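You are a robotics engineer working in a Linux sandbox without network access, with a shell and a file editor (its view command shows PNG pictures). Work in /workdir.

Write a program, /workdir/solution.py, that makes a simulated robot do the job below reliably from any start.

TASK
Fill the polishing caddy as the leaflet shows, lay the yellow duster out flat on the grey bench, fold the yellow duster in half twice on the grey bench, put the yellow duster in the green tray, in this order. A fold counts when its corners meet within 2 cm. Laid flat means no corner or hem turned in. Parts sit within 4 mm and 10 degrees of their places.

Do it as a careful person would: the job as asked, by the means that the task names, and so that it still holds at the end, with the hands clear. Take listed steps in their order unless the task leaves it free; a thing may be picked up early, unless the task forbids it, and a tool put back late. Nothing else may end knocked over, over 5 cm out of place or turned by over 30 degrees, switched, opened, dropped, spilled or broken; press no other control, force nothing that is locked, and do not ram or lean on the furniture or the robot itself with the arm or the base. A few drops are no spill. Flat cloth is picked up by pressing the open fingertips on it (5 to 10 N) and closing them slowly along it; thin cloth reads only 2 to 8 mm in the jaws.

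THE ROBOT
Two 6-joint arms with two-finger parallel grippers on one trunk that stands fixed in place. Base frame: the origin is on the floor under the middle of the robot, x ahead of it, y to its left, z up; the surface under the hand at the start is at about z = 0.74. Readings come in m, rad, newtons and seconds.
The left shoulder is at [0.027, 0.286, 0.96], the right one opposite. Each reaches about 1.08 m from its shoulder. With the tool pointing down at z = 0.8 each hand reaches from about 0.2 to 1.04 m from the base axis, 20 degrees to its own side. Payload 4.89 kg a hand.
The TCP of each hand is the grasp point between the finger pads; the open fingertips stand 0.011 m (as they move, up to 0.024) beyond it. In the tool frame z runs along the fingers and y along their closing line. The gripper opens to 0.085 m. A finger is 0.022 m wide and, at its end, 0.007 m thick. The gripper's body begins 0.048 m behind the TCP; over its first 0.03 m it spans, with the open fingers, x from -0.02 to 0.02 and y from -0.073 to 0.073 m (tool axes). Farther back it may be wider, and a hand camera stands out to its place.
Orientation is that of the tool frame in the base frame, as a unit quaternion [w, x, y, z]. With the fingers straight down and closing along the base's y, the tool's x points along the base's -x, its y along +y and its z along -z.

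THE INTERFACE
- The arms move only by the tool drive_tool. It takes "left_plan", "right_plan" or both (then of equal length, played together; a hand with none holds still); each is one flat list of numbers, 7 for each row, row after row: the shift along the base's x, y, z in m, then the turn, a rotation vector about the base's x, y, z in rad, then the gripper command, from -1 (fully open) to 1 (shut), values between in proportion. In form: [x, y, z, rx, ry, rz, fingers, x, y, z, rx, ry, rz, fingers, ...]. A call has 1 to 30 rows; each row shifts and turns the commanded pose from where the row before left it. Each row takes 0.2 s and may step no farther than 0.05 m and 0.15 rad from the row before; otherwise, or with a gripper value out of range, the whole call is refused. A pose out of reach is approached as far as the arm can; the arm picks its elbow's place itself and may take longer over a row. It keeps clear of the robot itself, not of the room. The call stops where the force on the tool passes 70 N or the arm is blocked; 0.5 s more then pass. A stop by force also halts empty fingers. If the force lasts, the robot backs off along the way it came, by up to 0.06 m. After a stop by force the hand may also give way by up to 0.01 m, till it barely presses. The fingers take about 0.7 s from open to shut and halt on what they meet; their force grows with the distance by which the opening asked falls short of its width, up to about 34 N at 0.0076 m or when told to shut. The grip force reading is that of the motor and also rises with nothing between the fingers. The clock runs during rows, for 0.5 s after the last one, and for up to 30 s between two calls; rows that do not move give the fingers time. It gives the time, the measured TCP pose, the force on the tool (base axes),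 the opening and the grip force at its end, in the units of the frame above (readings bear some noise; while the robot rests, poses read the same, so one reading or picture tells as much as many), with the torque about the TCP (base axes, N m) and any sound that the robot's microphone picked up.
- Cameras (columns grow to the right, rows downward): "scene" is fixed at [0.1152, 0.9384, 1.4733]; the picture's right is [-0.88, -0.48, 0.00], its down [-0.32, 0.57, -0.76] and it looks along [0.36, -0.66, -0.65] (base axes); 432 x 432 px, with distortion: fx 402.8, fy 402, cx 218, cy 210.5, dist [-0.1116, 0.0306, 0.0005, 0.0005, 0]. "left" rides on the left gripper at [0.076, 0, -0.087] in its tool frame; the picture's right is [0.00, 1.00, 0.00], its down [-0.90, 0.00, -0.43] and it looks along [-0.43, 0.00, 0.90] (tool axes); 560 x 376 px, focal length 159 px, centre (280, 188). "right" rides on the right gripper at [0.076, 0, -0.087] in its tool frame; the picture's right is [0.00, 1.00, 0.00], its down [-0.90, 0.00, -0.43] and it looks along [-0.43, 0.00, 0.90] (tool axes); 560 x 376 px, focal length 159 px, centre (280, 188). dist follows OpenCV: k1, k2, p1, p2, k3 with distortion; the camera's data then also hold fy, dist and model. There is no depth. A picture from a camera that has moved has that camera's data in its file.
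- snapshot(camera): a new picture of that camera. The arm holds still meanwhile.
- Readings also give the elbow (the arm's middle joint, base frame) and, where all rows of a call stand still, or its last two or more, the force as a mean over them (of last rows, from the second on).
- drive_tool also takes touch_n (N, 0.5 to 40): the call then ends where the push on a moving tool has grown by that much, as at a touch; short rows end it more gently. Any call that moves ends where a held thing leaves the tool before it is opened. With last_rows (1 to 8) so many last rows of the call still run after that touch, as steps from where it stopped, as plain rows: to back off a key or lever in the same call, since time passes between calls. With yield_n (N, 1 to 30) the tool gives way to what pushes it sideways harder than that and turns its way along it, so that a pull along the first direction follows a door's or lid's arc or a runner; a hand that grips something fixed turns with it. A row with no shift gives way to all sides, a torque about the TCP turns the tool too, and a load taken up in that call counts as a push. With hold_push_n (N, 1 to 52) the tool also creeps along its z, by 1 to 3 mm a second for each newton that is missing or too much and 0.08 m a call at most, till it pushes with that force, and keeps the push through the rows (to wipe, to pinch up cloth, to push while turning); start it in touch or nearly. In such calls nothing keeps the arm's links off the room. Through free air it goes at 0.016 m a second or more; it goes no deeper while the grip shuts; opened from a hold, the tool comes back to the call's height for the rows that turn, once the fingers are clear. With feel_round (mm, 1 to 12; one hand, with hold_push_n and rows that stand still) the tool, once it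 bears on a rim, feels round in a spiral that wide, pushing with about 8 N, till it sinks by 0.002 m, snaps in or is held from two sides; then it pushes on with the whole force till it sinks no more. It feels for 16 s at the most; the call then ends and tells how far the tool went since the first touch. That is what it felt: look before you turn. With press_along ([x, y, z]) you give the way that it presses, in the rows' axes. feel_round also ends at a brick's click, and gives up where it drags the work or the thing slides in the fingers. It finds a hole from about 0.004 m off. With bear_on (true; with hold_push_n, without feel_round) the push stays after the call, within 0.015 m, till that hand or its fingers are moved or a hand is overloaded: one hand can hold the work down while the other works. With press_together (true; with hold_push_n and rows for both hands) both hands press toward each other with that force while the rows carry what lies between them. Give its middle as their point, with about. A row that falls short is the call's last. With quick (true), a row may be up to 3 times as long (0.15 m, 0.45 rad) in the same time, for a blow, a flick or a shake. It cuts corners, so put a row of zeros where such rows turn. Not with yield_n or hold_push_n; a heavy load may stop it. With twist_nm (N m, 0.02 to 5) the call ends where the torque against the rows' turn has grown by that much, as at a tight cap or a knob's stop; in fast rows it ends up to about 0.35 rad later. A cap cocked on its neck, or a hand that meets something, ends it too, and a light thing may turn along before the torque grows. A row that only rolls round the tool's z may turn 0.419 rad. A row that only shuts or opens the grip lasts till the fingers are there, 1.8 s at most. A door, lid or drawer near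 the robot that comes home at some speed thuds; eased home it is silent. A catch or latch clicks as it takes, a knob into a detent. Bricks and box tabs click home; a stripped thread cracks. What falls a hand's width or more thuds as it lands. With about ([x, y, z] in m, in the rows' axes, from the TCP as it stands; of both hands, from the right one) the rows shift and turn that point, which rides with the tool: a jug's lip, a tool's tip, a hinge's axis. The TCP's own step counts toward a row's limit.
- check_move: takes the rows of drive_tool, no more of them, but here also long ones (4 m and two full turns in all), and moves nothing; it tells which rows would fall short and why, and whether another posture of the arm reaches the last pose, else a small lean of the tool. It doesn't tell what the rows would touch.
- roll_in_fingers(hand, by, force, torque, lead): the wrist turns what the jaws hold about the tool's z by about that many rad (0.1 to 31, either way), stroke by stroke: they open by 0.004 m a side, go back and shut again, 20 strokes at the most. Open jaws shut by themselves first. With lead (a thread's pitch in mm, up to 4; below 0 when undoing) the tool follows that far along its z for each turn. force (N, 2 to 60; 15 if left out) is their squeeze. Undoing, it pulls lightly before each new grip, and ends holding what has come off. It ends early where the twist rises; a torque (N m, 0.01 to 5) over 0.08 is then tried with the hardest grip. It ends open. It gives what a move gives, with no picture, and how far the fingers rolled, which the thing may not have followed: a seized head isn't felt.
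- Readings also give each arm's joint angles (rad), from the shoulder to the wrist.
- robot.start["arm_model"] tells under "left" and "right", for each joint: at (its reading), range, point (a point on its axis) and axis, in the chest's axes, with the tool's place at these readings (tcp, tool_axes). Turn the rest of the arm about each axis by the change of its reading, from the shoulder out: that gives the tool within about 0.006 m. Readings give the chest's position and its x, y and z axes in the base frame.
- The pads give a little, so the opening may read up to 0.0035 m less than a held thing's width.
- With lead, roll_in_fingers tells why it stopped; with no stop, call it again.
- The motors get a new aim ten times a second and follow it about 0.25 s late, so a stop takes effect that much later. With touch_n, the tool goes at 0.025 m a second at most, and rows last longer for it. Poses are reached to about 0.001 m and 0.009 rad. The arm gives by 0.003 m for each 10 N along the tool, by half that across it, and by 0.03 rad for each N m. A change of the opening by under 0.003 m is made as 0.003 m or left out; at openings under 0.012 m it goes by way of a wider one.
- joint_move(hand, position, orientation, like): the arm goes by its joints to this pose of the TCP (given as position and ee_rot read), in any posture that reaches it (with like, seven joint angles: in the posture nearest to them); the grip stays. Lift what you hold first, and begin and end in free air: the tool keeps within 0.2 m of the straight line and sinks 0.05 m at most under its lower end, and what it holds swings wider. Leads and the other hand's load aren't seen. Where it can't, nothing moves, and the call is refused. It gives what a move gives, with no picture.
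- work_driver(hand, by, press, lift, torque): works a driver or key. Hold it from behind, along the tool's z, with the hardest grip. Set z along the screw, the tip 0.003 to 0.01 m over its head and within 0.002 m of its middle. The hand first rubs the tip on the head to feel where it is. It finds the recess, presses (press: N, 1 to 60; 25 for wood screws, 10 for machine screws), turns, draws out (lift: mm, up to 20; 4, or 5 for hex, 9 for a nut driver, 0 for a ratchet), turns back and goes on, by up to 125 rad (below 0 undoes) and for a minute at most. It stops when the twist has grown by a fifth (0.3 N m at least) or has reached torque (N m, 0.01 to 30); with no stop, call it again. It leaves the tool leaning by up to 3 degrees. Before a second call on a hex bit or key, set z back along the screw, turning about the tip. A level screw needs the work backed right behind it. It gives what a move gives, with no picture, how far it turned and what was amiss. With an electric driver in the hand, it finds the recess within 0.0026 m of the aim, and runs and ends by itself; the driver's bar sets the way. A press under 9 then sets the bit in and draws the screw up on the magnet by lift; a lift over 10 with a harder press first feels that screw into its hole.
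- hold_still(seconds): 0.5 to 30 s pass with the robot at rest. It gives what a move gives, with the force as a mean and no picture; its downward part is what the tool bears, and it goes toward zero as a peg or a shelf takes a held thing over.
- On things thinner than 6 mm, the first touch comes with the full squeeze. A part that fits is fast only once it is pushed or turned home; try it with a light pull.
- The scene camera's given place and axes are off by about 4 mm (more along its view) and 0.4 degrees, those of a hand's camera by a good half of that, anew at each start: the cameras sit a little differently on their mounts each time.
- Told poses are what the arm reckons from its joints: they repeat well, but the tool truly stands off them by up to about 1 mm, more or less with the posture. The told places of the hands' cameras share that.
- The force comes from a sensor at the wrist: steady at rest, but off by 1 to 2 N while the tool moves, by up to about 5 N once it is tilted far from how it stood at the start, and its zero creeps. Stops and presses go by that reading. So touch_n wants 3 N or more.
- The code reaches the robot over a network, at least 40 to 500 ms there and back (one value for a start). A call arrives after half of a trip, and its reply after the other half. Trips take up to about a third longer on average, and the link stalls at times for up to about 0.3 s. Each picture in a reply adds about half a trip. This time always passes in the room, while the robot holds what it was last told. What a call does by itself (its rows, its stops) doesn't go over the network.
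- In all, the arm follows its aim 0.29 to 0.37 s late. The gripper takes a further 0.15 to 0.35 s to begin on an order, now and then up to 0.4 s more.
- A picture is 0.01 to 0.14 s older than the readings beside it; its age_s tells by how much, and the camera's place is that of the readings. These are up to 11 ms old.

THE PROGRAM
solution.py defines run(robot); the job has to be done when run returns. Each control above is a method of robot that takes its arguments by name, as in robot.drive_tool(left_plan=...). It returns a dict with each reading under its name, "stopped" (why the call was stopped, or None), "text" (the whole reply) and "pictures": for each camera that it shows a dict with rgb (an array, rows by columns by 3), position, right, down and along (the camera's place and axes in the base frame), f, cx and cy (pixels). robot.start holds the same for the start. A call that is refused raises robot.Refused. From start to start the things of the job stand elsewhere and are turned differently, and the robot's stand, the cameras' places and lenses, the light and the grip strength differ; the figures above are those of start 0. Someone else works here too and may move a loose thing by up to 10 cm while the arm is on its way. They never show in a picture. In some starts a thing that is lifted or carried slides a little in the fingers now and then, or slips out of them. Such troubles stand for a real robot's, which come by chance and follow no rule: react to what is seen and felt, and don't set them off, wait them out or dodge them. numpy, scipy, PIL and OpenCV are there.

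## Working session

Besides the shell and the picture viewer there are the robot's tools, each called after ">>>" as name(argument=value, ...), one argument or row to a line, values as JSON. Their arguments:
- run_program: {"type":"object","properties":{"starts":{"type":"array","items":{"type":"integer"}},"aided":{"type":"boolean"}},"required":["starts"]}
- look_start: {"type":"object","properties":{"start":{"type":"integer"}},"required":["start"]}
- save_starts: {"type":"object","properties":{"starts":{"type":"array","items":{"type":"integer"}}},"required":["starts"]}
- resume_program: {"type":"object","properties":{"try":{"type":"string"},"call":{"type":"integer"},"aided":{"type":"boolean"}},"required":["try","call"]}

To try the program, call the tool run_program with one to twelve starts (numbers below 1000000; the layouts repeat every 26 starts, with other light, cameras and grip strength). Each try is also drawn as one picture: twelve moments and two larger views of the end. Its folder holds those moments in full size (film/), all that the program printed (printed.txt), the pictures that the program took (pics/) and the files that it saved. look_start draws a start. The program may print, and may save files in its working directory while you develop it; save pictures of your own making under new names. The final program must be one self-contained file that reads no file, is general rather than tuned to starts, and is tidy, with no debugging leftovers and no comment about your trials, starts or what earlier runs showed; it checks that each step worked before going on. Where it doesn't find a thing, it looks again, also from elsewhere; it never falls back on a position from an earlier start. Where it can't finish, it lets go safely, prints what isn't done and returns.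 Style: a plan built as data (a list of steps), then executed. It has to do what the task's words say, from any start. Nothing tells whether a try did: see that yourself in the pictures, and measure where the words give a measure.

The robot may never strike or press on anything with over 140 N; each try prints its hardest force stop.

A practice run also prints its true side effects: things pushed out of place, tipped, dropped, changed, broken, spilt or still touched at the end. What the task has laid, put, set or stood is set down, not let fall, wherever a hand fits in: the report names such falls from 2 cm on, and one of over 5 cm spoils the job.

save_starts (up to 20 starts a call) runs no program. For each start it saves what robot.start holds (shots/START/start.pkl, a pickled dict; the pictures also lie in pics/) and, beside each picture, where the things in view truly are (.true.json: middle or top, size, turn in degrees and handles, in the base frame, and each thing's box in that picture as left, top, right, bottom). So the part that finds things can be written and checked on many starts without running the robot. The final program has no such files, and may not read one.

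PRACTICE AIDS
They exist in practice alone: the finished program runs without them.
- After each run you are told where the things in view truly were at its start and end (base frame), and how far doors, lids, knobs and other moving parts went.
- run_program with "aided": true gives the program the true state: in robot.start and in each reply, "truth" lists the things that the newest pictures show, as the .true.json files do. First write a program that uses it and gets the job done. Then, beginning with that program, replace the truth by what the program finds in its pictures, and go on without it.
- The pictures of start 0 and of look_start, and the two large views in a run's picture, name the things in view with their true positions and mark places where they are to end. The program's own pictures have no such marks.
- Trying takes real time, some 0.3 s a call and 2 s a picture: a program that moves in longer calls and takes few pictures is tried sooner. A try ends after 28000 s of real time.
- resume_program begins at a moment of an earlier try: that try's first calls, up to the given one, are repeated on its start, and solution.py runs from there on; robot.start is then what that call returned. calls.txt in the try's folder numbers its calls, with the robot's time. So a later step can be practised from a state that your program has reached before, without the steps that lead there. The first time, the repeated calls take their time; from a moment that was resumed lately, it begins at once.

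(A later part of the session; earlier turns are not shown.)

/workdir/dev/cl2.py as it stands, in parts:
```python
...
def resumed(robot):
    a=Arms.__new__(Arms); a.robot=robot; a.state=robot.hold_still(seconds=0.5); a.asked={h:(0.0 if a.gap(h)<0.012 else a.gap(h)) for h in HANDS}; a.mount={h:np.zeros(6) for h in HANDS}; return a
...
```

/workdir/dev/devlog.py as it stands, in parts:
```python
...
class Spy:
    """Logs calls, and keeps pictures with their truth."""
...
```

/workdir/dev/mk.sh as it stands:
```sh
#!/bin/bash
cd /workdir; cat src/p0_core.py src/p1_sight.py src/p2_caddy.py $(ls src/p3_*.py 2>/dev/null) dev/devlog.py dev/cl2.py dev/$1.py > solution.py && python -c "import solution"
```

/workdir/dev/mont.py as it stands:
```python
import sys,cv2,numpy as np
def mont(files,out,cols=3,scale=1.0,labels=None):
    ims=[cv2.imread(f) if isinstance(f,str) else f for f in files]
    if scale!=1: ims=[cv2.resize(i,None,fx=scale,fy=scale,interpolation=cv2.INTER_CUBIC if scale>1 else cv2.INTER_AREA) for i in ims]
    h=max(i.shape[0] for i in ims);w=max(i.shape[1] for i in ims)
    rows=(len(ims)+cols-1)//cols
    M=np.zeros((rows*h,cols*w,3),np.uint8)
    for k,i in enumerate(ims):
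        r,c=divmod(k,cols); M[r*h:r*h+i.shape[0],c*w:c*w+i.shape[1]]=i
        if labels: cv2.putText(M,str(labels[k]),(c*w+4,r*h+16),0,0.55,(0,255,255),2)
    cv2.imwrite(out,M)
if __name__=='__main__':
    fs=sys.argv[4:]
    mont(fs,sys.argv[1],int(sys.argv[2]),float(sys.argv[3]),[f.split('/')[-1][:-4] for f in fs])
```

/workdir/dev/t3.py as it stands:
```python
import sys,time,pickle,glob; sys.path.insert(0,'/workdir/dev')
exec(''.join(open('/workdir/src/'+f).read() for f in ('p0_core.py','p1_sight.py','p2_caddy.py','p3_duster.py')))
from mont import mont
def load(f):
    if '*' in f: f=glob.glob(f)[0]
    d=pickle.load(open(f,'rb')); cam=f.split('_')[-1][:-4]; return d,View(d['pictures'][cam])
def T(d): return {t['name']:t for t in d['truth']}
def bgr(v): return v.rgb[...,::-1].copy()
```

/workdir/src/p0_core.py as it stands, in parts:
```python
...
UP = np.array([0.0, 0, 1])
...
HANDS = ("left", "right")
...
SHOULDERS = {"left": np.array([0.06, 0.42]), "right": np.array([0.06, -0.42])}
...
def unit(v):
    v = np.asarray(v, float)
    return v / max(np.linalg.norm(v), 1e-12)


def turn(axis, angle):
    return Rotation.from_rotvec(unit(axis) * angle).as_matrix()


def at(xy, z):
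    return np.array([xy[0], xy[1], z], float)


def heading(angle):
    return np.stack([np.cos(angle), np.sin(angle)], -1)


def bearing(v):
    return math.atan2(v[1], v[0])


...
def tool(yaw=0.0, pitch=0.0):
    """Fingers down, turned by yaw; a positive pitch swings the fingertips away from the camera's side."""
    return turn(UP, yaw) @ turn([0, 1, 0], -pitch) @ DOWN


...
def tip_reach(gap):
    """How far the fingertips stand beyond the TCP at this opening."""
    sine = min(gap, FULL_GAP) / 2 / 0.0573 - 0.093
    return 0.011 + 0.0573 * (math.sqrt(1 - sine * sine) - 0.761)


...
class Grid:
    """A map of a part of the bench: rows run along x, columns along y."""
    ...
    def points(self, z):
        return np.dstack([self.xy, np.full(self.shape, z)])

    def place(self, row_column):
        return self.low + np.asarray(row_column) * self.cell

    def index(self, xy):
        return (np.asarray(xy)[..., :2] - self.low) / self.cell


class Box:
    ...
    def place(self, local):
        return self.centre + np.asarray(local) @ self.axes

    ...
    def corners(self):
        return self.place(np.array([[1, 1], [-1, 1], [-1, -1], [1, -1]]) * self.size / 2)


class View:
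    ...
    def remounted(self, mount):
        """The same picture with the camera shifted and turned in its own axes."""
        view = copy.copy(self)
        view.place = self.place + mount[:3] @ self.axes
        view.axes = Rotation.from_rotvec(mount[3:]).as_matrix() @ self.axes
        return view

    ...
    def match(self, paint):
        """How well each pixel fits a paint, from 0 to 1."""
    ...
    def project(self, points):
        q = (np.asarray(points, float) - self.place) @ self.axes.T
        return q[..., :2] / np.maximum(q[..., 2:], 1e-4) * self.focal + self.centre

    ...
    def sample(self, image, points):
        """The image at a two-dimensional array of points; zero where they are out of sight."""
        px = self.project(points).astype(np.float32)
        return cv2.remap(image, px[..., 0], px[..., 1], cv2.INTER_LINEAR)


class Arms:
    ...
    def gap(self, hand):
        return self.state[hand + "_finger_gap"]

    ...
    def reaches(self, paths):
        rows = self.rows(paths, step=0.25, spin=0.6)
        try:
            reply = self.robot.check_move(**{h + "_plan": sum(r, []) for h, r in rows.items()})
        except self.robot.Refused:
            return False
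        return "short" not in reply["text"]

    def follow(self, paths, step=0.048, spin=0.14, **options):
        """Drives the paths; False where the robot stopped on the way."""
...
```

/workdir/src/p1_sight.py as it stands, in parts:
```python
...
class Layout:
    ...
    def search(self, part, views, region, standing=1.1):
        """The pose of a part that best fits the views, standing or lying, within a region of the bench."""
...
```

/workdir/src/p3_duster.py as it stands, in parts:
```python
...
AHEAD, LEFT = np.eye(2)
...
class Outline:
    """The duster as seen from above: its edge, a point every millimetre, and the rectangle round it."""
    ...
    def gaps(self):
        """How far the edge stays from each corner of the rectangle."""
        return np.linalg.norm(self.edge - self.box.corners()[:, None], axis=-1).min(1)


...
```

>>> resume_program(
  try="035_start1",
  call=108,
  aided=true,
)

```text
start 1: the program ran to its end; ended at 254 s after 17 calls; force stops 0; side effects: none; picture: runs/037_start1/film.png
truly, at the start (base frame, m): green wax tin middle [0.544, -0.029, 0.767], turned 176.0 degrees; steel wool roll middle [0.498, -0.155, 0.773], turned 41.0 degrees; red touch-up pot middle [0.495, -0.223, 0.769], turned 45.0 degrees; cream touch-up pot middle [0.56, -0.245, 0.769], turned 127.0 degrees; blue polish bottle middle [0.61, -0.05, 0.797], turned -90.0 degrees; orange oil bottle middle [0.581, -0.167, 0.795], turned -157.0 degrees; round dusting brush middle [0.61, -0.21, 0.801], turned -90.0 degrees; yellow duster middle [0.641, 0.199, 0.758], its own corners [[0.705, 0.241, 0.741], [0.737, 0.153, 0.741], [0.605, 0.224, 0.758], [0.604, 0.304, 0.741]], 26% lying open; grey bench top [0.845, 0.2, 0.74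], turned -90.0 degrees; duster tray top [0.616, 0.511, 0.744], turned -101.0 degrees; polishing caddy middle [0.74, -0.13, 0.761], turned -90.0 degrees; caddy board middle [0.655, -0.13, 0.751], turned -90.0 degrees; green tray middle [0.616, 0.511, 0.751], turned -101.0 degrees; caddy leaflet middle [0.89, 0.311, 0.873], turned -93.0 degrees
truly, at the end (base frame, m): green wax tin middle [0.544, -0.029, 0.767], turned 176.0 degrees; steel wool roll middle [0.498, -0.155, 0.773], turned 41.0 degrees; red touch-up pot middle [0.495, -0.223, 0.769], turned 45.0 degrees; cream touch-up pot middle [0.56, -0.245, 0.769], turned 127.0 degrees; blue polish bottle middle [0.61, -0.05, 0.797], turned -90.0 degrees; orange oil bottle middle [0.581, -0.167, 0.795], turned -157.0 degrees; round dusting brush middle [0.61, -0.21, 0.801], turned -90.0 degrees; yellow duster middle [0.614, 0.495, 0.748], its own corners [[0.677, 0.409, 0.745], [0.675, 0.419, 0.75], [0.671, 0.404, 0.747], [0.671, 0.403, 0.745]], 27% lying open; grey bench top [0.845, 0.2, 0.74], turned -90.0 degrees; duster tray top [0.616, 0.511, 0.744], turned -101.0 degrees; green tray middle [0.616, 0.511, 0.751], turned -101.0 degrees; caddy board middle [0.655, -0.13, 0.751], turned -90.0 degrees; caddy leaflet middle [0.89, 0.311, 0.873], turned -93.0 degrees; polishing caddy middle [0.74, -0.13, 0.761], turned -90.0 degrees; teal painting t-shirt middle [0.851, 0.787, 0.771], its own corners (two of the hem, then the upper outer ends) [[0.817, 0.774, 0.747], [0.844, 0.771, 0.741], [0.908, 0.702, 0.741], [0.823, 0.889, 0.741]], the middle of its top edge [0.894, 0.805, 0.742], 21% lying open
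0.6 0.055 0.01 0
z 0.7385220189784998
scooped spread 10 along [5, 1, -3, -3] across [5, -3, 0, -1] len 138 top 0.76 gap 0.055 0.1 F [0.4 2.9 1.3]
shut spread 10 along [5, 1, -2, -3] across [5, -3, 0, -1] len 146 top 0.768 gap 0.0113 29.6 F [0.4 3.4 1.4]
at rim spread 13 along [3, 7, -4, -5] across [4, -1, -1, -2] len 120 top 0.817 gap 0.0113 30.0 F [-0.1  2.1  1.2]
in spread 17 along [1, 10, -5, -6] across [3, 0, -2, -1] len 154 top 0.769 gap 0.0113 29.9 F [0.  2.6 1.6]
end spread 17 along [1, 10, -5, -6] across [3, 0, -2, -1] len 104 top 0.766 gap 0.085 0.0 F [ 0.   0.4 -0.3]
[[-80, -94], [75, -96], [78, 61], [-80, 64]]
```

>>> resume_program(
  try="035_start1",
  call=108,
  aided=true,
)

```text
start 1: the program ran to its end; ended at 253 s after 17 calls; force stops 0; side effects: none; picture: runs/038_start1/film.png
truly, at the start (base frame, m): green wax tin middle [0.544, -0.029, 0.767], turned 176.0 degrees; steel wool roll middle [0.498, -0.155, 0.773], turned 41.0 degrees; red touch-up pot middle [0.495, -0.223, 0.769], turned 45.0 degrees; cream touch-up pot middle [0.56, -0.245, 0.769], turned 127.0 degrees; blue polish bottle middle [0.61, -0.05, 0.797], turned -90.0 degrees; orange oil bottle middle [0.581, -0.167, 0.795], turned -157.0 degrees; round dusting brush middle [0.61, -0.21, 0.801], turned -90.0 degrees; yellow duster middle [0.641, 0.199, 0.758], its own corners [[0.705, 0.241, 0.741], [0.737, 0.153, 0.741], [0.605, 0.224, 0.758], [0.604, 0.304, 0.741]], 26% lying open; grey bench top [0.845, 0.2, 0.74], turned -90.0 degrees; duster tray top [0.616, 0.511, 0.744], turned -101.0 degrees; polishing caddy middle [0.74, -0.13, 0.761], turned -90.0 degrees; caddy board middle [0.655, -0.13, 0.751], turned -90.0 degrees; green tray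 middle [0.616, 0.511, 0.751], turned -101.0 degrees; caddy leaflet middle [0.89, 0.311, 0.873], turned -93.0 degrees
truly, at the end (base frame, m): green wax tin middle [0.544, -0.029, 0.767], turned 176.0 degrees; steel wool roll middle [0.498, -0.155, 0.773], turned 41.0 degrees; red touch-up pot middle [0.495, -0.223, 0.769], turned 45.0 degrees; cream touch-up pot middle [0.56, -0.245, 0.769], turned 127.0 degrees; blue polish bottle middle [0.61, -0.05, 0.797], turned -90.0 degrees; orange oil bottle middle [0.581, -0.167, 0.795], turned -157.0 degrees; round dusting brush middle [0.61, -0.21, 0.801], turned -90.0 degrees; yellow duster middle [0.614, 0.496, 0.748], its own corners [[0.679, 0.411, 0.745], [0.676, 0.419, 0.75], [0.673, 0.406, 0.747], [0.673, 0.405, 0.745]], 27% lying open; grey bench top [0.845, 0.2, 0.74], turned -90.0 degrees; duster tray top [0.616, 0.511, 0.744], turned -101.0 degrees; green tray middle [0.616, 0.511, 0.751], turned -101.0 degrees; caddy board middle [0.655, -0.13, 0.751], turned -90.0 degrees; caddy leaflet middle [0.89, 0.311, 0.873], turned -93.0 degrees; polishing caddy middle [0.74, -0.13, 0.761], turned -90.0 degrees; teal painting t-shirt middle [0.851, 0.787, 0.771], its own corners (two of the hem, then the upper outer ends) [[0.817, 0.774, 0.747], [0.844, 0.771, 0.741], [0.908, 0.702, 0.741], [0.823, 0.889, 0.741]], the middle of its top edge [0.894, 0.805, 0.742], 21% lying open
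0.7 0.045 0.016 1
z 0.7385221221232218
scooped spread 10 along [5, 1, -2, -3] across [5, -3, 0, -1] len 141 top 0.763 gap 0.0449 0.4 F [0.2 3.6 1.3]
shut spread 10 along [5, 1, -2, -3] across [5, -3, 0, -1] len 150 top 0.759 gap 0.0105 29.8 F [-2.5  8.  11.7]
at rim spread 13 along [3, 7, -4, -5] across [4, -2, -1, -2] len 122 top 0.816 gap 0.0109 29.8 F [0.5 3.4 1.3]
in spread 16 along [1, 9, -5, -6] across [4, -1, -1, -1] len 153 top 0.771 gap 0.0109 29.4 F [0.2 3.  1.8]
end spread 15 along [1, 9, -5, -6] across [4, -1, -1, -1] len 102 top 0.764 gap 0.085 0.1 F [0.  0.5 0.1]
[[-78, -94], [76, -93], [69, 71], [-81, 64]]
```

>>> resume_program(
  try="035_start1",
  call=108,
  aided=true,
)

```text
start 1: the program ran to its end; ended at 253 s after 17 calls; force stops 0; side effects: none; picture: runs/039_start1/film.png
truly, at the start (base frame, m): green wax tin middle [0.544, -0.029, 0.767], turned 176.0 degrees; steel wool roll middle [0.498, -0.155, 0.773], turned 41.0 degrees; red touch-up pot middle [0.495, -0.223, 0.769], turned 45.0 degrees; cream touch-up pot middle [0.56, -0.245, 0.769], turned 127.0 degrees; blue polish bottle middle [0.61, -0.05, 0.797], turned -90.0 degrees; orange oil bottle middle [0.581, -0.167, 0.795], turned -157.0 degrees; round dusting brush middle [0.61, -0.21, 0.801], turned -90.0 degrees; yellow duster middle [0.641, 0.199, 0.758], its own corners [[0.705, 0.241, 0.741], [0.737, 0.153, 0.741], [0.605, 0.224, 0.758], [0.604, 0.304, 0.741]], 26% lying open; grey bench top [0.845, 0.2, 0.74], turned -90.0 degrees; duster tray top [0.616, 0.511, 0.744], turned -101.0 degrees; polishing caddy middle [0.74, -0.13, 0.761], turned -90.0 degrees; caddy board middle [0.655, -0.13, 0.751], turned -90.0 degrees; green tray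 middle [0.616, 0.511, 0.751], turned -101.0 degrees; caddy leaflet middle [0.89, 0.311, 0.873], turned -93.0 degrees
truly, at the end (base frame, m): green wax tin middle [0.544, -0.029, 0.767], turned 176.0 degrees; steel wool roll middle [0.498, -0.155, 0.773], turned 41.0 degrees; red touch-up pot middle [0.495, -0.223, 0.769], turned 45.0 degrees; cream touch-up pot middle [0.56, -0.245, 0.769], turned 127.0 degrees; blue polish bottle middle [0.61, -0.05, 0.797], turned -90.0 degrees; orange oil bottle middle [0.581, -0.167, 0.795], turned -157.0 degrees; round dusting brush middle [0.61, -0.21, 0.801], turned -90.0 degrees; yellow duster middle [0.613, 0.497, 0.748], its own corners [[0.675, 0.409, 0.745], [0.671, 0.42, 0.75], [0.669, 0.405, 0.747], [0.669, 0.404, 0.745]], 27% lying open; grey bench top [0.845, 0.2, 0.74], turned -90.0 degrees; duster tray top [0.616, 0.511, 0.744], turned -101.0 degrees; green tray middle [0.616, 0.511, 0.751], turned -101.0 degrees; caddy board middle [0.655, -0.13, 0.751], turned -90.0 degrees; caddy leaflet middle [0.89, 0.311, 0.873], turned -93.0 degrees; polishing caddy middle [0.74, -0.13, 0.761], turned -90.0 degrees; teal painting t-shirt middle [0.851, 0.787, 0.771], its own corners (two of the hem, then the upper outer ends) [[0.817, 0.774, 0.747], [0.844, 0.771, 0.741], [0.908, 0.702, 0.741], [0.823, 0.889, 0.741]], the middle of its top edge [0.894, 0.805, 0.742], 21% lying open
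0.6 0.04 0.016 0
z 0.7389496532343502
scooped spread 10 along [5, 1, -2, -3] across [5, -3, 0, -1] len 141 top 0.764 gap 0.0406 0.4 F [0.2 2.8 1.2]
shut spread 10 along [5, 1, -2, -3] across [5, -3, 0, -1] len 148 top 0.767 gap 0.0109 29.8 F [0.2 2.9 1.3]
at rim spread 14 along [3, 8, -5, -5] across [4, -1, -1, -2] len 122 top 0.819 gap 0.0109 29.9 F [0.  2.3 1.2]
in spread 18 along [0, 11, -5, -6] across [4, -2, -1, -1] len 153 top 0.771 gap 0.0109 30.0 F [0.  2.6 1.5]
end spread 17 along [0, 10, -5, -6] across [4, -2, -1, -1] len 105 top 0.764 gap 0.085 0.1 F [-0.2  0.3 -0.9]
[[-82, -91], [72, -95], [78, 62], [-80, 67]]
```

```bash
cd /workdir; cat > dev/exp19.py <<'E'
def leaning(axes,way,lean): return turn(np.cross(UP,at(way,0)),lean)@axes
def run(robot):
    robot=Spy(robot); a=resumed(robot); gap=0.04
    for name,R in (('y90',tool(math.pi/2)),('y0',tool(0)),('y45',tool(0.8)),('y-30',tool(-0.5)),('y140',tool(2.4)),('y90 p-.2',tool(math.pi/2,0.2)),('y90 lean.5',leaning(tool(math.pi/2),-AHEAD,0.5))):
        out=[]
        for z in (0.765,0.86,0.95,1.08):
            lo,hi=0.78,1.02
            for _ in range(5):
                m=(lo+hi)/2
                if a.reaches({'right':[(at((0.5,-0.1),1.0),R),(at(SHOULDERS['right']+heading(0.69)*m,z),R)]}): lo=m
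                else: hi=m
            out.append(round(lo,3))
        print(name,out)
    def st(): return [(a.gap(h),a.state[h+'_grasp_force']) for h in HANDS]
    for k in range(3):
        x=0.52+0.05*k
        sp={'left':((x,0.31),tool(-math.pi/2)),'right':((x,0.10),tool(math.pi/2))}
        a.follow({h:[(at(q,0.82),R,gap),(at(q,0.75+tip_reach(gap)),)] for h,(q,R) in sp.items()})
        a.follow({h:[(at(q,0.745),)] for h,(q,R) in sp.items()},touch_n=4)
        a.follow({h:[(None,),(None,),(None,None,0.026),(None,None,0.013)] for h in sp},hold_push_n=7)
        a.follow({h:[(None,None,0.0),(None,)] for h in sp}); print('pinched',st())
        a.follow({h:[(a.place(h)+0.003*UP,),(None,)] for h in sp}); print('raised',st())
        for g in [(0.001,0.004),(0.003,0.006),(0.005,0.013)][k]:
            t=a.state['time']
            a.follow({h:[(a.place(h)+0.002*UP,None,g),(a.place(h),None,0.0),(None,),(None,)] for h in sp}); print('  blip',g,round(a.state['time']-t,1),st())
        a.follow({h:[(a.place(h)-0.003*UP,)] for h in sp})
        a.follow({h:[(None,),(None,None,gap),(None,)] for h in sp},hold_push_n=5)
        a.follow({h:[(a.place(h)+0.04*UP,)] for h in sp})
E
bash dev/mk.sh exp19
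```

```text
(no output)
```

>>> resume_program(
  try="014_start1",
  call=77,
  aided=true,
)

```text
start 1: the program ran to its end; ended at 266 s after 171 calls; force stops 0; side effects: none; picture: runs/040_start1/film.png
truly, at the start (base frame, m): green wax tin middle [0.544, -0.029, 0.767], turned 176.0 degrees; steel wool roll middle [0.498, -0.155, 0.773], turned 41.0 degrees; red touch-up pot middle [0.495, -0.223, 0.769], turned 45.0 degrees; cream touch-up pot middle [0.56, -0.245, 0.769], turned 127.0 degrees; blue polish bottle middle [0.61, -0.05, 0.797], turned -90.0 degrees; orange oil bottle middle [0.581, -0.167, 0.795], turned -157.0 degrees; round dusting brush middle [0.61, -0.21, 0.801], turned -90.0 degrees; yellow duster middle [0.641, 0.199, 0.758], its own corners [[0.705, 0.241, 0.741], [0.737, 0.153, 0.741], [0.605, 0.224, 0.758], [0.604, 0.304, 0.741]], 26% lying open; grey bench top [0.845, 0.2, 0.74], turned -90.0 degrees; duster tray top [0.616, 0.511, 0.744], turned -101.0 degrees; polishing caddy middle [0.74, -0.13, 0.761], turned -90.0 degrees; caddy board middle [0.655, -0.13, 0.751], turned -90.0 degrees; green tray middle [0.616, 0.511, 0.751], turned -101.0 degrees; caddy leaflet middle [0.89, 0.311, 0.873], turned -93.0 degrees
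truly, at the end (base frame, m): green wax tin middle [0.544, -0.029, 0.767], turned 176.0 degrees; steel wool roll middle [0.498, -0.155, 0.773], turned 41.0 degrees; red touch-up pot middle [0.495, -0.223, 0.769], turned 45.0 degrees; cream touch-up pot middle [0.56, -0.245, 0.769], turned 127.0 degrees; blue polish bottle middle [0.61, -0.05, 0.797], turned -90.0 degrees; orange oil bottle middle [0.581, -0.167, 0.795], turned -157.0 degrees; yellow duster middle [0.606, 0.206, 0.743], its own corners [[0.729, 0.373, 0.741], [0.761, 0.062, 0.741], [0.483, 0.043, 0.741], [0.462, 0.354, 0.741]], 86% lying open; grey bench top [0.845, 0.2, 0.74], turned -90.0 degrees; duster tray top [0.616, 0.511, 0.744], turned -101.0 degrees; green tray middle [0.616, 0.511, 0.751], turned -101.0 degrees; caddy board middle [0.655, -0.13, 0.751], turned -90.0 degrees; caddy leaflet middle [0.89, 0.311, 0.873], turned -93.0 degrees; polishing caddy middle [0.74, -0.13, 0.761], turned -90.0 degrees
y90 [0.802, 0.802, 0.893, 0.84]
y0 [0.802, 0.802, 0.893, 0.848]
y45 [0.802, 0.802, 0.893, 0.84]
y-30 [0.802, 0.802, 0.893, 0.848]
y140 [0.802, 0.802, 0.893, 0.84]
y90 p-.2 [0.952, 0.945, 0.93, 0.878]
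y90 lean.5 [0.878, 0.848, 0.87, 0.833]
pinched [(0.0031, 6.3), (0.0023, 6.7)]
raised [(0.0027, 4.5), (0.0023, 7.0)]
  blip 0.001 2.7 [(0.0023, 4.8), (0.0023, 6.6)]
  blip 0.004 1.7 [(0.002, 29.9), (0.002, 29.8)]
pinched [(0.0023, 4.8), (0.0031, 8.6)]
raised [(0.0023, 4.6), (0.0023, 7.3)]
  blip 0.003 1.6 [(0.002, 29.7), (0.002, 30.3)]
  blip 0.006 1.7 [(0.002, 29.9), (0.002, 30.3)]
pinched [(0.0035, 7.1), (0.0027, 4.1)]
raised [(0.0023, 4.0), (0.0023, 3.6)]
  blip 0.005 1.7 [(0.002, 28.9), (0.002, 29.7)]
  blip 0.013 2.3 [(0.0016, 29.2), (0.002, 29.4)]
```

```bash
cd /workdir; python - <<'E'
import json,glob,numpy as np
names={}
for s in range(26):
    seen={}
    for f in glob.glob(f'shots/{s}/**/*.true.json',recursive=True):
        d=json.load(open(f)); d=d if isinstance(d,list) else d.get('things',d)
        for t in d: seen[t['name']]=t
    b=np.array(seen['caddy board']['centre'][:2]); o=b+(-0.205,0.325)
    out=[]
    for n,t in seen.items():
        if any(k in n for k in('caddy','pot','bottle','tin','wool','brush','duster','tray','bench')) and 'shirt' not in n: continue
        pts=np.array(t.get('corners') or [t['centre']])[:,:2]-o
        out.append((n[:14],pts.min(0).round(2).tolist(),pts.max(0).round(2).tolist()))
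    print(s,o.round(3),(np.array(seen['green tray']['centre'][:2])-o).round(2),out)
E
```

```text
Traceback (most recent call last):
  File "<stdin>", line 14, in <module>
KeyError: 'green tray'
```

```bash
cd /workdir; python dev/story.py 18 031_start0 031_start24 031_start10;  python - <<'E'
import json,glob,numpy as np
for s in range(26):
    seen={}
    for f in glob.glob(f'shots/{s}/**/*.true.json',recursive=True):
        d=json.load(open(f)); d=d if isinstance(d,list) else d.get('things',d)
        for t in d: seen[t['name']]=t
    b=np.array(seen['caddy board']['centre'][:2]); o=b+(-0.205,0.325)
    out=[]
    for n,t in seen.items():
        if any(k in n for k in('caddy','pot','bottle','tin','wool','brush','duster','tray','bench')) and 'shirt' not in n: continue
        pts=np.array(t.get('corners') or [t['centre']])[:,:2]-o
        out.append((n[:14],pts.min(0).round(2).tolist(),pts.max(0).round(2).tolist()))
    tr=seen.get('green tray') or seen.get('duster tray')
    print(s,tr and (np.array(tr['centre'][:2])-o).round(2),*out)
E
```

```text
031_start0 (015:0.26) |UNCOVER_HEM (016:0.26) pinch 0.0031 H=0.351 (018:0.33) pinch 0.0031 0.0023 S=0.353 (019:0.48) (020:0.48) pinch 0.0023 0.0023 S=0.207 (021:0.69) (022:0.69) pinch 0.0023 0.0023 S=0.390 (023:0.43) (024:0.43) pinch 0.0023 0.0023 H=0.331 (026:0.38) pinch 0.0023 0.0023 S=0.263 (027:0.54) (028:0.54) pinch 0.0023 0.0023 S=0.241 (029:0.33) (030:0.33) pinch 0.0044 0.0023 S=0.300 (031:0.17) (032:0.17) pinch 0.0036 0.0023 H=0.211 (034:0.24) pinch 0.0023 H=0.367 (036:0.35) pinch 0.0023 0.0036 S=0.303 (037:0.24) (038:0.24) pinch 0.0023 0.0036 S=0.223 (039:0.55) (040:0.55) pinch 0.0023 0.0036 S=0.235 (041:0.32) (042:0.32) !! take_tip the corner lies too near the other hand |LET_GO !! outline the duster was not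 found 

031_start24 (015:0.22) |UNCOVER_HEM (016:0.22) pinch 0.0036 H=0.287 (018:0.29) pinch 0.0036 0.002 S=0.275 (019:0.44) (020:0.44) !! take_tip the corner lies too near the other hand |LET_GO (021:0.45) |UNCOVER_HEM (022:0.45) pinch 0.002 H=0.347 (024:0.32) pinch 0.002 0.0024 S=0.319 (025:0.43) (026:0.43) pinch 0.0044 0.0024 !! spread the duster slipped out of the fingers |LET_GO (027:0.31) |UNCOVER_HEM (028:0.31) pinch 0.0028 H=0.279 (030:0.29) pinch 0.0028 0.006 S=0.311 (031:0.3) (032:0.3) pinch 0.0032 0.0024 S=0.286 !! outline the duster was not found |LET_GO !! outline the duster was not found 

031_start10 |SLIDE_TRAY (017:0.2) |UNCOVER_HEM (018:0.2) pinch 0.0024 H=0.351 (020:0.4) pinch False 0.0024 0.0 (021:0.39) [STOP w 2 (right hand): the held thing left the tool; the comm] pinch False 0.0024 0.0 (022:0.4) pinch 0.0024 0.0024 !! spread the left hand fell short of its aim |LET_GO (023:0.44) |UNCOVER_HEM (024:0.44) pinch 0.0029 H=0.343 (026:0.35) pinch 0.0029 0.0029 !! spread the left hand fell short of its aim |LET_GO (027:0.39) |UNCOVER_HEM (028:0.39) pinch 0.004 H=0.311 (030:0.35) pinch 0.0036 0.0016 !! spread the left hand fell short of its aim |LET_GO (031:0.37) |UNCOVER_HEM (032:0.37) pinch 0.0036 H=0.267 (034:0.32) pinch 0.0036 0.0043 !! spread the left hand fell short of its aim |LET_GO (035:0.35) |UNCOVER_HEM (036:0.35) pinch 0.0024 H=0.311 (038:0.35) pinch 0.0024 0.0029 !! spread the left hand fell short of its aim |LET_GO (039:0.31) |UNCOVER_HEM (040:0.31) pinch 0.0032 H=0.247 (042:0.34) pinch 0.0024 H=0.315 (044:0.32) !! pinch the right hand fell short of its aim !! take_tip the right hand fell short of its aim |LET_GO 
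Traceback (most recent call last):
  File "<stdin>", line 14, in <module>
KeyError: 'centre'
```

View /workdir/view/a.png

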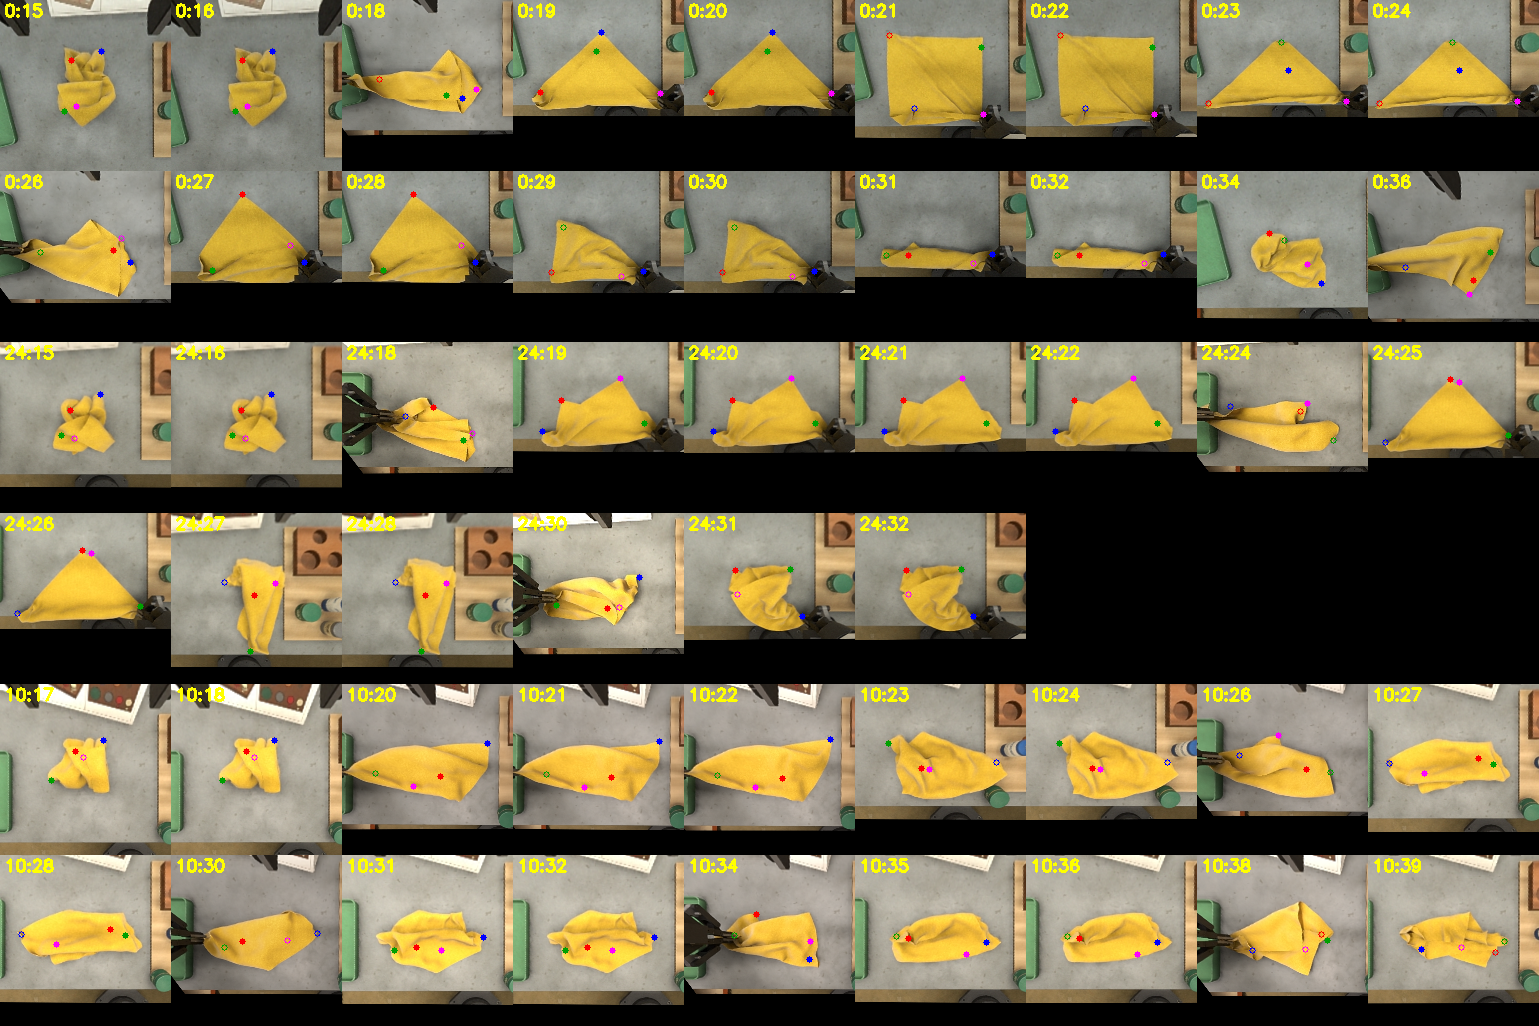

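```bash
cd /workdir; cat > dev/hang.py <<'E'
exec(open('/workdir/dev/t3.py').read())
import re,sys
ims=[];lab=[]
for run in sorted(glob.glob('runs/'+sys.argv[1])):
    for l in open(run+'/log.txt'):
        m=re.search(r' snap(\d+)',l)
        if m: k=m[1]
        if '< hanging_length' in l:
            d,v=load(f'{run}/snap{k}*'); t=T(d).get('yellow duster'); hand=np.array(d['left_position'])
            if not t: continue
            o=np.array(t['own_corners']); low=o[o[:,2].argmin()]
            print(run[5:],k,'meas',l.split()[-1],'true',round(hand[2]-0.024-low[2],3),'off',(low-hand)[:2].round(3))
            im=bgr(v); cv2.circle(im,tuple(v.project(low).round().astype(int).tolist()),4,(0,0,255),1); ims.append(im[:280,160:400]); lab.append(run.split('start')[1]+':'+k)
mont(ims[:12],'view/a.png',6,1,lab[:12])
E
python dev/hang.py '031*'; python - <<'E'
import json,glob,numpy as np
for s in range(26):
    seen={}
    for f in glob.glob(f'/workdir/shots/{s}/**/*.true.json',recursive=True):
        d=json.load(open(f)); d=d if isinstance(d,list) else d.get('things',d)
        for t in d: seen[t['name']]=t
    b=np.array(seen['caddy board']['centre'][:2]); o=b+(-0.205,0.325)
    out=[]
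    for n,t in seen.items():
        if any(k in n for k in('caddy','pot','bottle','tin ','wool','brush','duster','tray','bench')) or n.endswith('tin'): continue
        pts=np.array(t.get('corners') or [t.get('centre') or t.get('top')])[:,:2]-o
        out.append((n[:14],pts.min(0).round(2).tolist(),pts.max(0).round(2).tolist()))
    print(s,*out)
E
```

```text
031_start0 017 meas 0.3516 true 0.381 off [-0.028  0.039]
031_start0 025 meas 0.3316 true 0.357 off [-0.029  0.052]
031_start0 033 meas 0.2116 true 0.229 off [-0.057  0.065]
031_start0 035 meas 0.3676 true 0.397 off [0.035 0.053]
031_start10 019 meas 0.3516 true 0.324 off [ 0.043 -0.095]
031_start10 025 meas 0.3436 true 0.377 off [-0.026  0.057]
031_start10 029 meas 0.3116 true 0.306 off [ 0.002 -0.068]
031_start10 033 meas 0.2676 true 0.311 off [-0.059  0.038]
031_start10 037 meas 0.3116 true 0.33 off [0.009 0.051]
031_start10 041 meas 0.2476 true 0.313 off [-0.007 -0.022]
031_start10 043 meas 0.3156 true 0.336 off [0.038 0.084]
031_start11 017 meas 0.4036 true 0.372 off [-0.02  -0.083]
031_start17 019 meas 0.3196 true 0.345 off [-0.027  0.062]
031_start18 019 meas 0.3476 true 0.368 off [-0.052  0.041]
031_start18 027 meas 0.3716 true 0.366 off [ 0.009 -0.047]
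031_start18 035 meas 0.3956 true 0.376 off [-0.012 -0.064]
031_start18 041 meas 0.3196 true 0.322 off [ 0.019 -0.016]
031_start24 017 meas 0.2876 true 0.309 off [-0.041  0.066]
031_start24 023 meas 0.3476 true 0.348 off [-0.071 -0.012]
031_start24 029 meas 0.2796 true 0.34 off [0.057 0.048]
0
1
2
3
4
5
6
7
8
9
10
11
12
13
14
15
16
17
18
19
20
21
22
23
24
25
```

View /workdir/view/a.png

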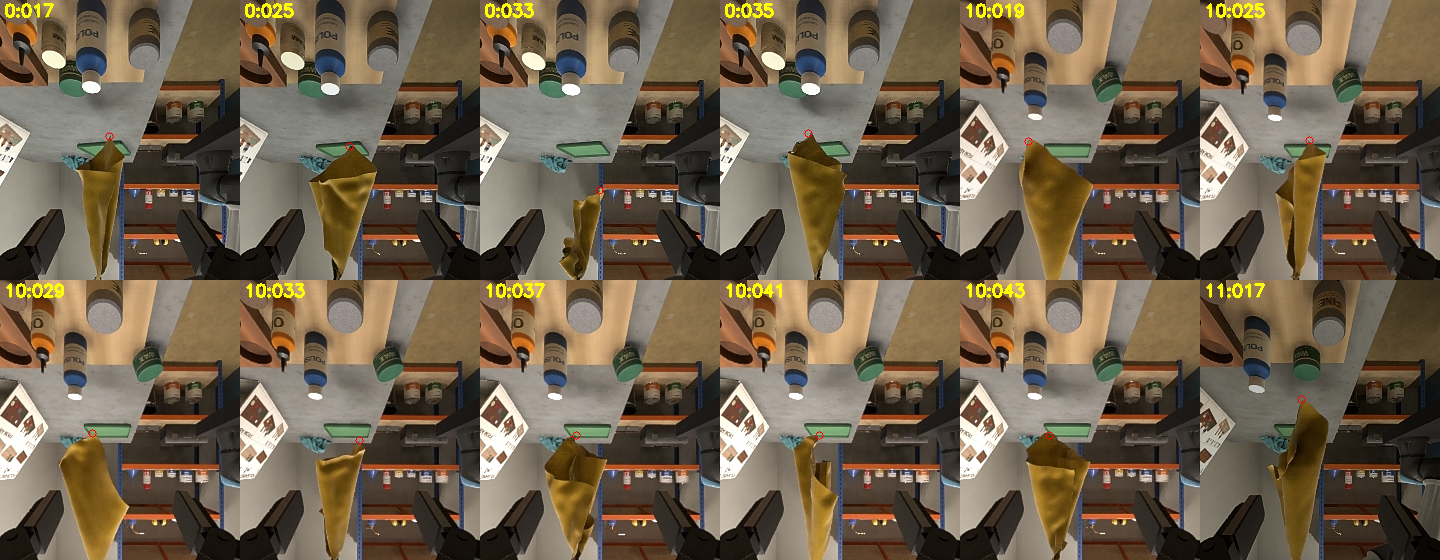

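```bash
cd /workdir; cat > dev/t_flat.py <<'E'
exec(open('/workdir/dev/t3.py').read())
import re,sys
for run in sorted(sum([glob.glob('runs/'+r) for r in sys.argv[1:]],[])):
    mount=np.zeros(6);seen=set()
    for l in open(run+'/log.txt'):
        if l.strip().startswith('mount'): mount=np.array(eval(l[l.index('['):l.index(']')+1]))
        m=re.search(r' snap(\d+) open=(\S+)',l)
        if m and float(m[2])>0.52 and 'left' in l:
            d,v=load(f'{run}/snap{m[1]}*'); t=T(d)['yellow duster']; v=v.remounted(mount)
            if v.place[2]<1.05 or str(t['own_corners']) in seen: continue
            seen.add(str(t['own_corners']))
            c=np.array(t['centre'][:2]); g=Grid(c-0.25,c+0.25,0.001); s=Outline(g,np.uint8(v.sample(v.match('duster'),g.points(0.742))>0.5))
            P=s.edge[np.linalg.norm(s.edge-s.box.corners()[:,None],axis=-1).argmin(1)]
            E=[s.edge[np.argmax(s.edge@w)] for w in ((1,1),(1,-1))]
            o=np.array(t['own_corners']); D=sorted(round(1000*np.linalg.norm(o[i,:2]-o[j,:2])) for i in range(4) for j in range(i))
            n=np.array([E[0][1]-E[1][1],E[1][0]-E[0][0]]); n=unit(n); dev=((s.edge-E[0])@n).max()
            print(run[5:],m[1],m[2],'share',round(s.share,2),(s.box.size*1000).round(),(s.gaps()*1000).round(),'sides',(np.linalg.norm(P-np.roll(P,1,0),axis=1)*1000).round(),'true',D[:4],'zmax',o[:,2].max(),t['top_z'],'chord',round(np.linalg.norm(E[0]-E[1]),3),round(bearing(E[0]-E[1])-1.57,2),'dev',round(dev,3))
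E
python dev/t_flat.py '031*' '030*' '014*' '017*'
```

```text
014_start1 001 0.86 share 0.83 [281. 315.] [20.  4.  7.  9.] sides [296. 261. 310. 270.] true [234, 239, 289, 318] zmax 0.767 0.767 chord 0.297 0.02 dev 0.015
014_start1 006 0.76 share 0.72 [238. 315.] [5. 4. 2. 5.] sides [309. 231. 311. 232.] true [229, 238, 309, 315] zmax 0.741 0.748 chord 0.309 0.0 dev 0.004
014_start1 007 1.0 share 0.96 [318. 314.] [4. 4. 7. 7.] sides [308. 311. 306. 308.] true [312, 315, 316, 317] zmax 0.741 0.744 chord 0.309 -0.02 dev 0.004
017_start1 001 1.0 share 0.96 [319. 314.] [6. 4. 7. 7.] sides [306. 310. 306. 308.] true [312, 315, 316, 317] zmax 0.741 0.744 chord 0.307 -0.02 dev 0.005
031_start0 021 0.69 share 0.67 [264. 278.] [ 3. 27. 15. 12.] sides [273. 244. 250. 242.] true [197, 205, 225, 266] zmax 0.757 0.772 chord 0.273 -0.03 dev 0.002
031_start0 027 0.54 share 0.51 [273. 271.] [  3.  35. 125.  28.] sides [255. 271. 189. 160.] true [62, 207, 239, 241] zmax 0.754 0.778 chord 0.199 -0.66 dev 0.008
031_start0 039 0.55 share 0.52 [238. 315.] [36.  5. 92. 24.] sides [264. 216. 241. 183.] true [120, 209, 229, 247] zmax 0.75 0.775 chord 0.258 -0.2 dev 0.017
031_start0 040 0.55 share 0.52 [238. 313.] [36.  5. 91. 23.] sides [263. 216. 242. 181.] true [120, 209, 229, 247] zmax 0.75 0.775 chord 0.259 -0.21 dev 0.018
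031_start11 021 0.74 share 0.72 [274. 304.] [ 7.  9. 42. 18.] sides [292. 262. 260. 247.] true [212, 237, 266, 311] zmax 0.743 0.77 chord 0.298 -0.03 dev 0.014
031_start11 022 0.76 share 0.74 [275. 304.] [ 7. 11. 26. 15.] sides [295. 261. 282. 239.] true [212, 230, 272, 310] zmax 0.743 0.77 chord 0.297 -0.03 dev 0.013
031_start11 023 0.64 share 0.6 [210. 314.] [ 5.  3.  3. 17.] sides [298. 204. 311. 199.] true [209, 222, 303, 309] zmax 0.741 0.754 chord 0.298 -0.02 dev 0.006
031_start11 024 0.98 share 0.97 [319. 319.] [ 5.  4.  5. 14.] sides [303. 313. 314. 309.] true [308, 314, 314, 318] zmax 0.746 0.749 chord 0.301 -0.01 dev 0.004
031_start11 025 0.74 share 0.68 [225. 320.] [9. 3. 8. 5.] sides [311. 217. 313. 215.] true [228, 236, 308, 316] zmax 0.741 0.746 chord 0.311 0.01 dev 0.005
031_start11 026 1.0 share 0.98 [319. 318.] [7. 5. 6. 4.] sides [310. 311. 311. 312.] true [313, 316, 316, 316] zmax 0.741 0.746 chord 0.311 -0.0 dev 0.004
031_start17 023 0.87 share 0.86 [293. 319.] [ 9.  4. 40.  9.] sides [311. 284. 280. 271.] true [254, 255, 269, 311] zmax 0.742 0.766 chord 0.314 -0.06 dev 0.009
031_start17 024 0.88 share 0.87 [292. 319.] [ 8.  4. 18.  6.] sides [311. 283. 309. 270.] true [254, 260, 276, 311] zmax 0.742 0.761 chord 0.313 -0.05 dev 0.008
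031_start17 025 0.72 share 0.68 [224. 324.] [ 5.  5.  3. 16.] sides [309. 217. 319. 211.] true [219, 232, 305, 310] zmax 0.762 0.762 chord 0.308 -0.03 dev 0.009
031_start17 026 1.0 share 0.99 [322. 319.] [6. 7. 4. 9.] sides [309. 312. 312. 313.] true [305, 306, 313, 316] zmax 0.762 0.762 chord 0.308 0.02 dev 0.005
031_start18 023 0.57 share 0.56 [277. 316.] [ 25. 148.   8.   4.] sides [309. 117. 301. 272.] true [114, 208, 285, 300] zmax 0.758 0.77 chord 0.27 0.63 dev 0.01
031_start18 031 0.81 share 0.78 [299. 311.] [18. 21. 55. 40.] sides [274. 283. 256. 227.] true [173, 253, 265, 276] zmax 0.768 0.768 chord 0.253 -0.19 dev 0.005
031_start18 045 0.83 share 0.8 [273. 322.] [18.  2. 54.  6.] sides [306. 257. 314. 216.] true [222, 233, 257, 308] zmax 0.756 0.765 chord 0.307 0.06 dev 0.01
031_start18 046 0.83 share 0.82 [272. 323.] [19.  2. 28.  7.] sides [306. 257. 300. 249.] true [222, 242, 243, 308] zmax 0.754 0.765 chord 0.306 0.05 dev 0.01
031_start18 047 0.68 share 0.64 [210. 321.] [4. 7. 1. 9.] sides [311. 202. 315. 204.] true [217, 218, 309, 314] zmax 0.744 0.749 chord 0.311 -0.0 dev 0.004
031_start18 048 0.98 share 0.98 [322. 317.] [3. 8. 4. 9.] sides [310. 313. 311. 311.] true [313, 313, 314, 316] zmax 0.747 0.749 chord 0.31 -0.01 dev 0.006
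```

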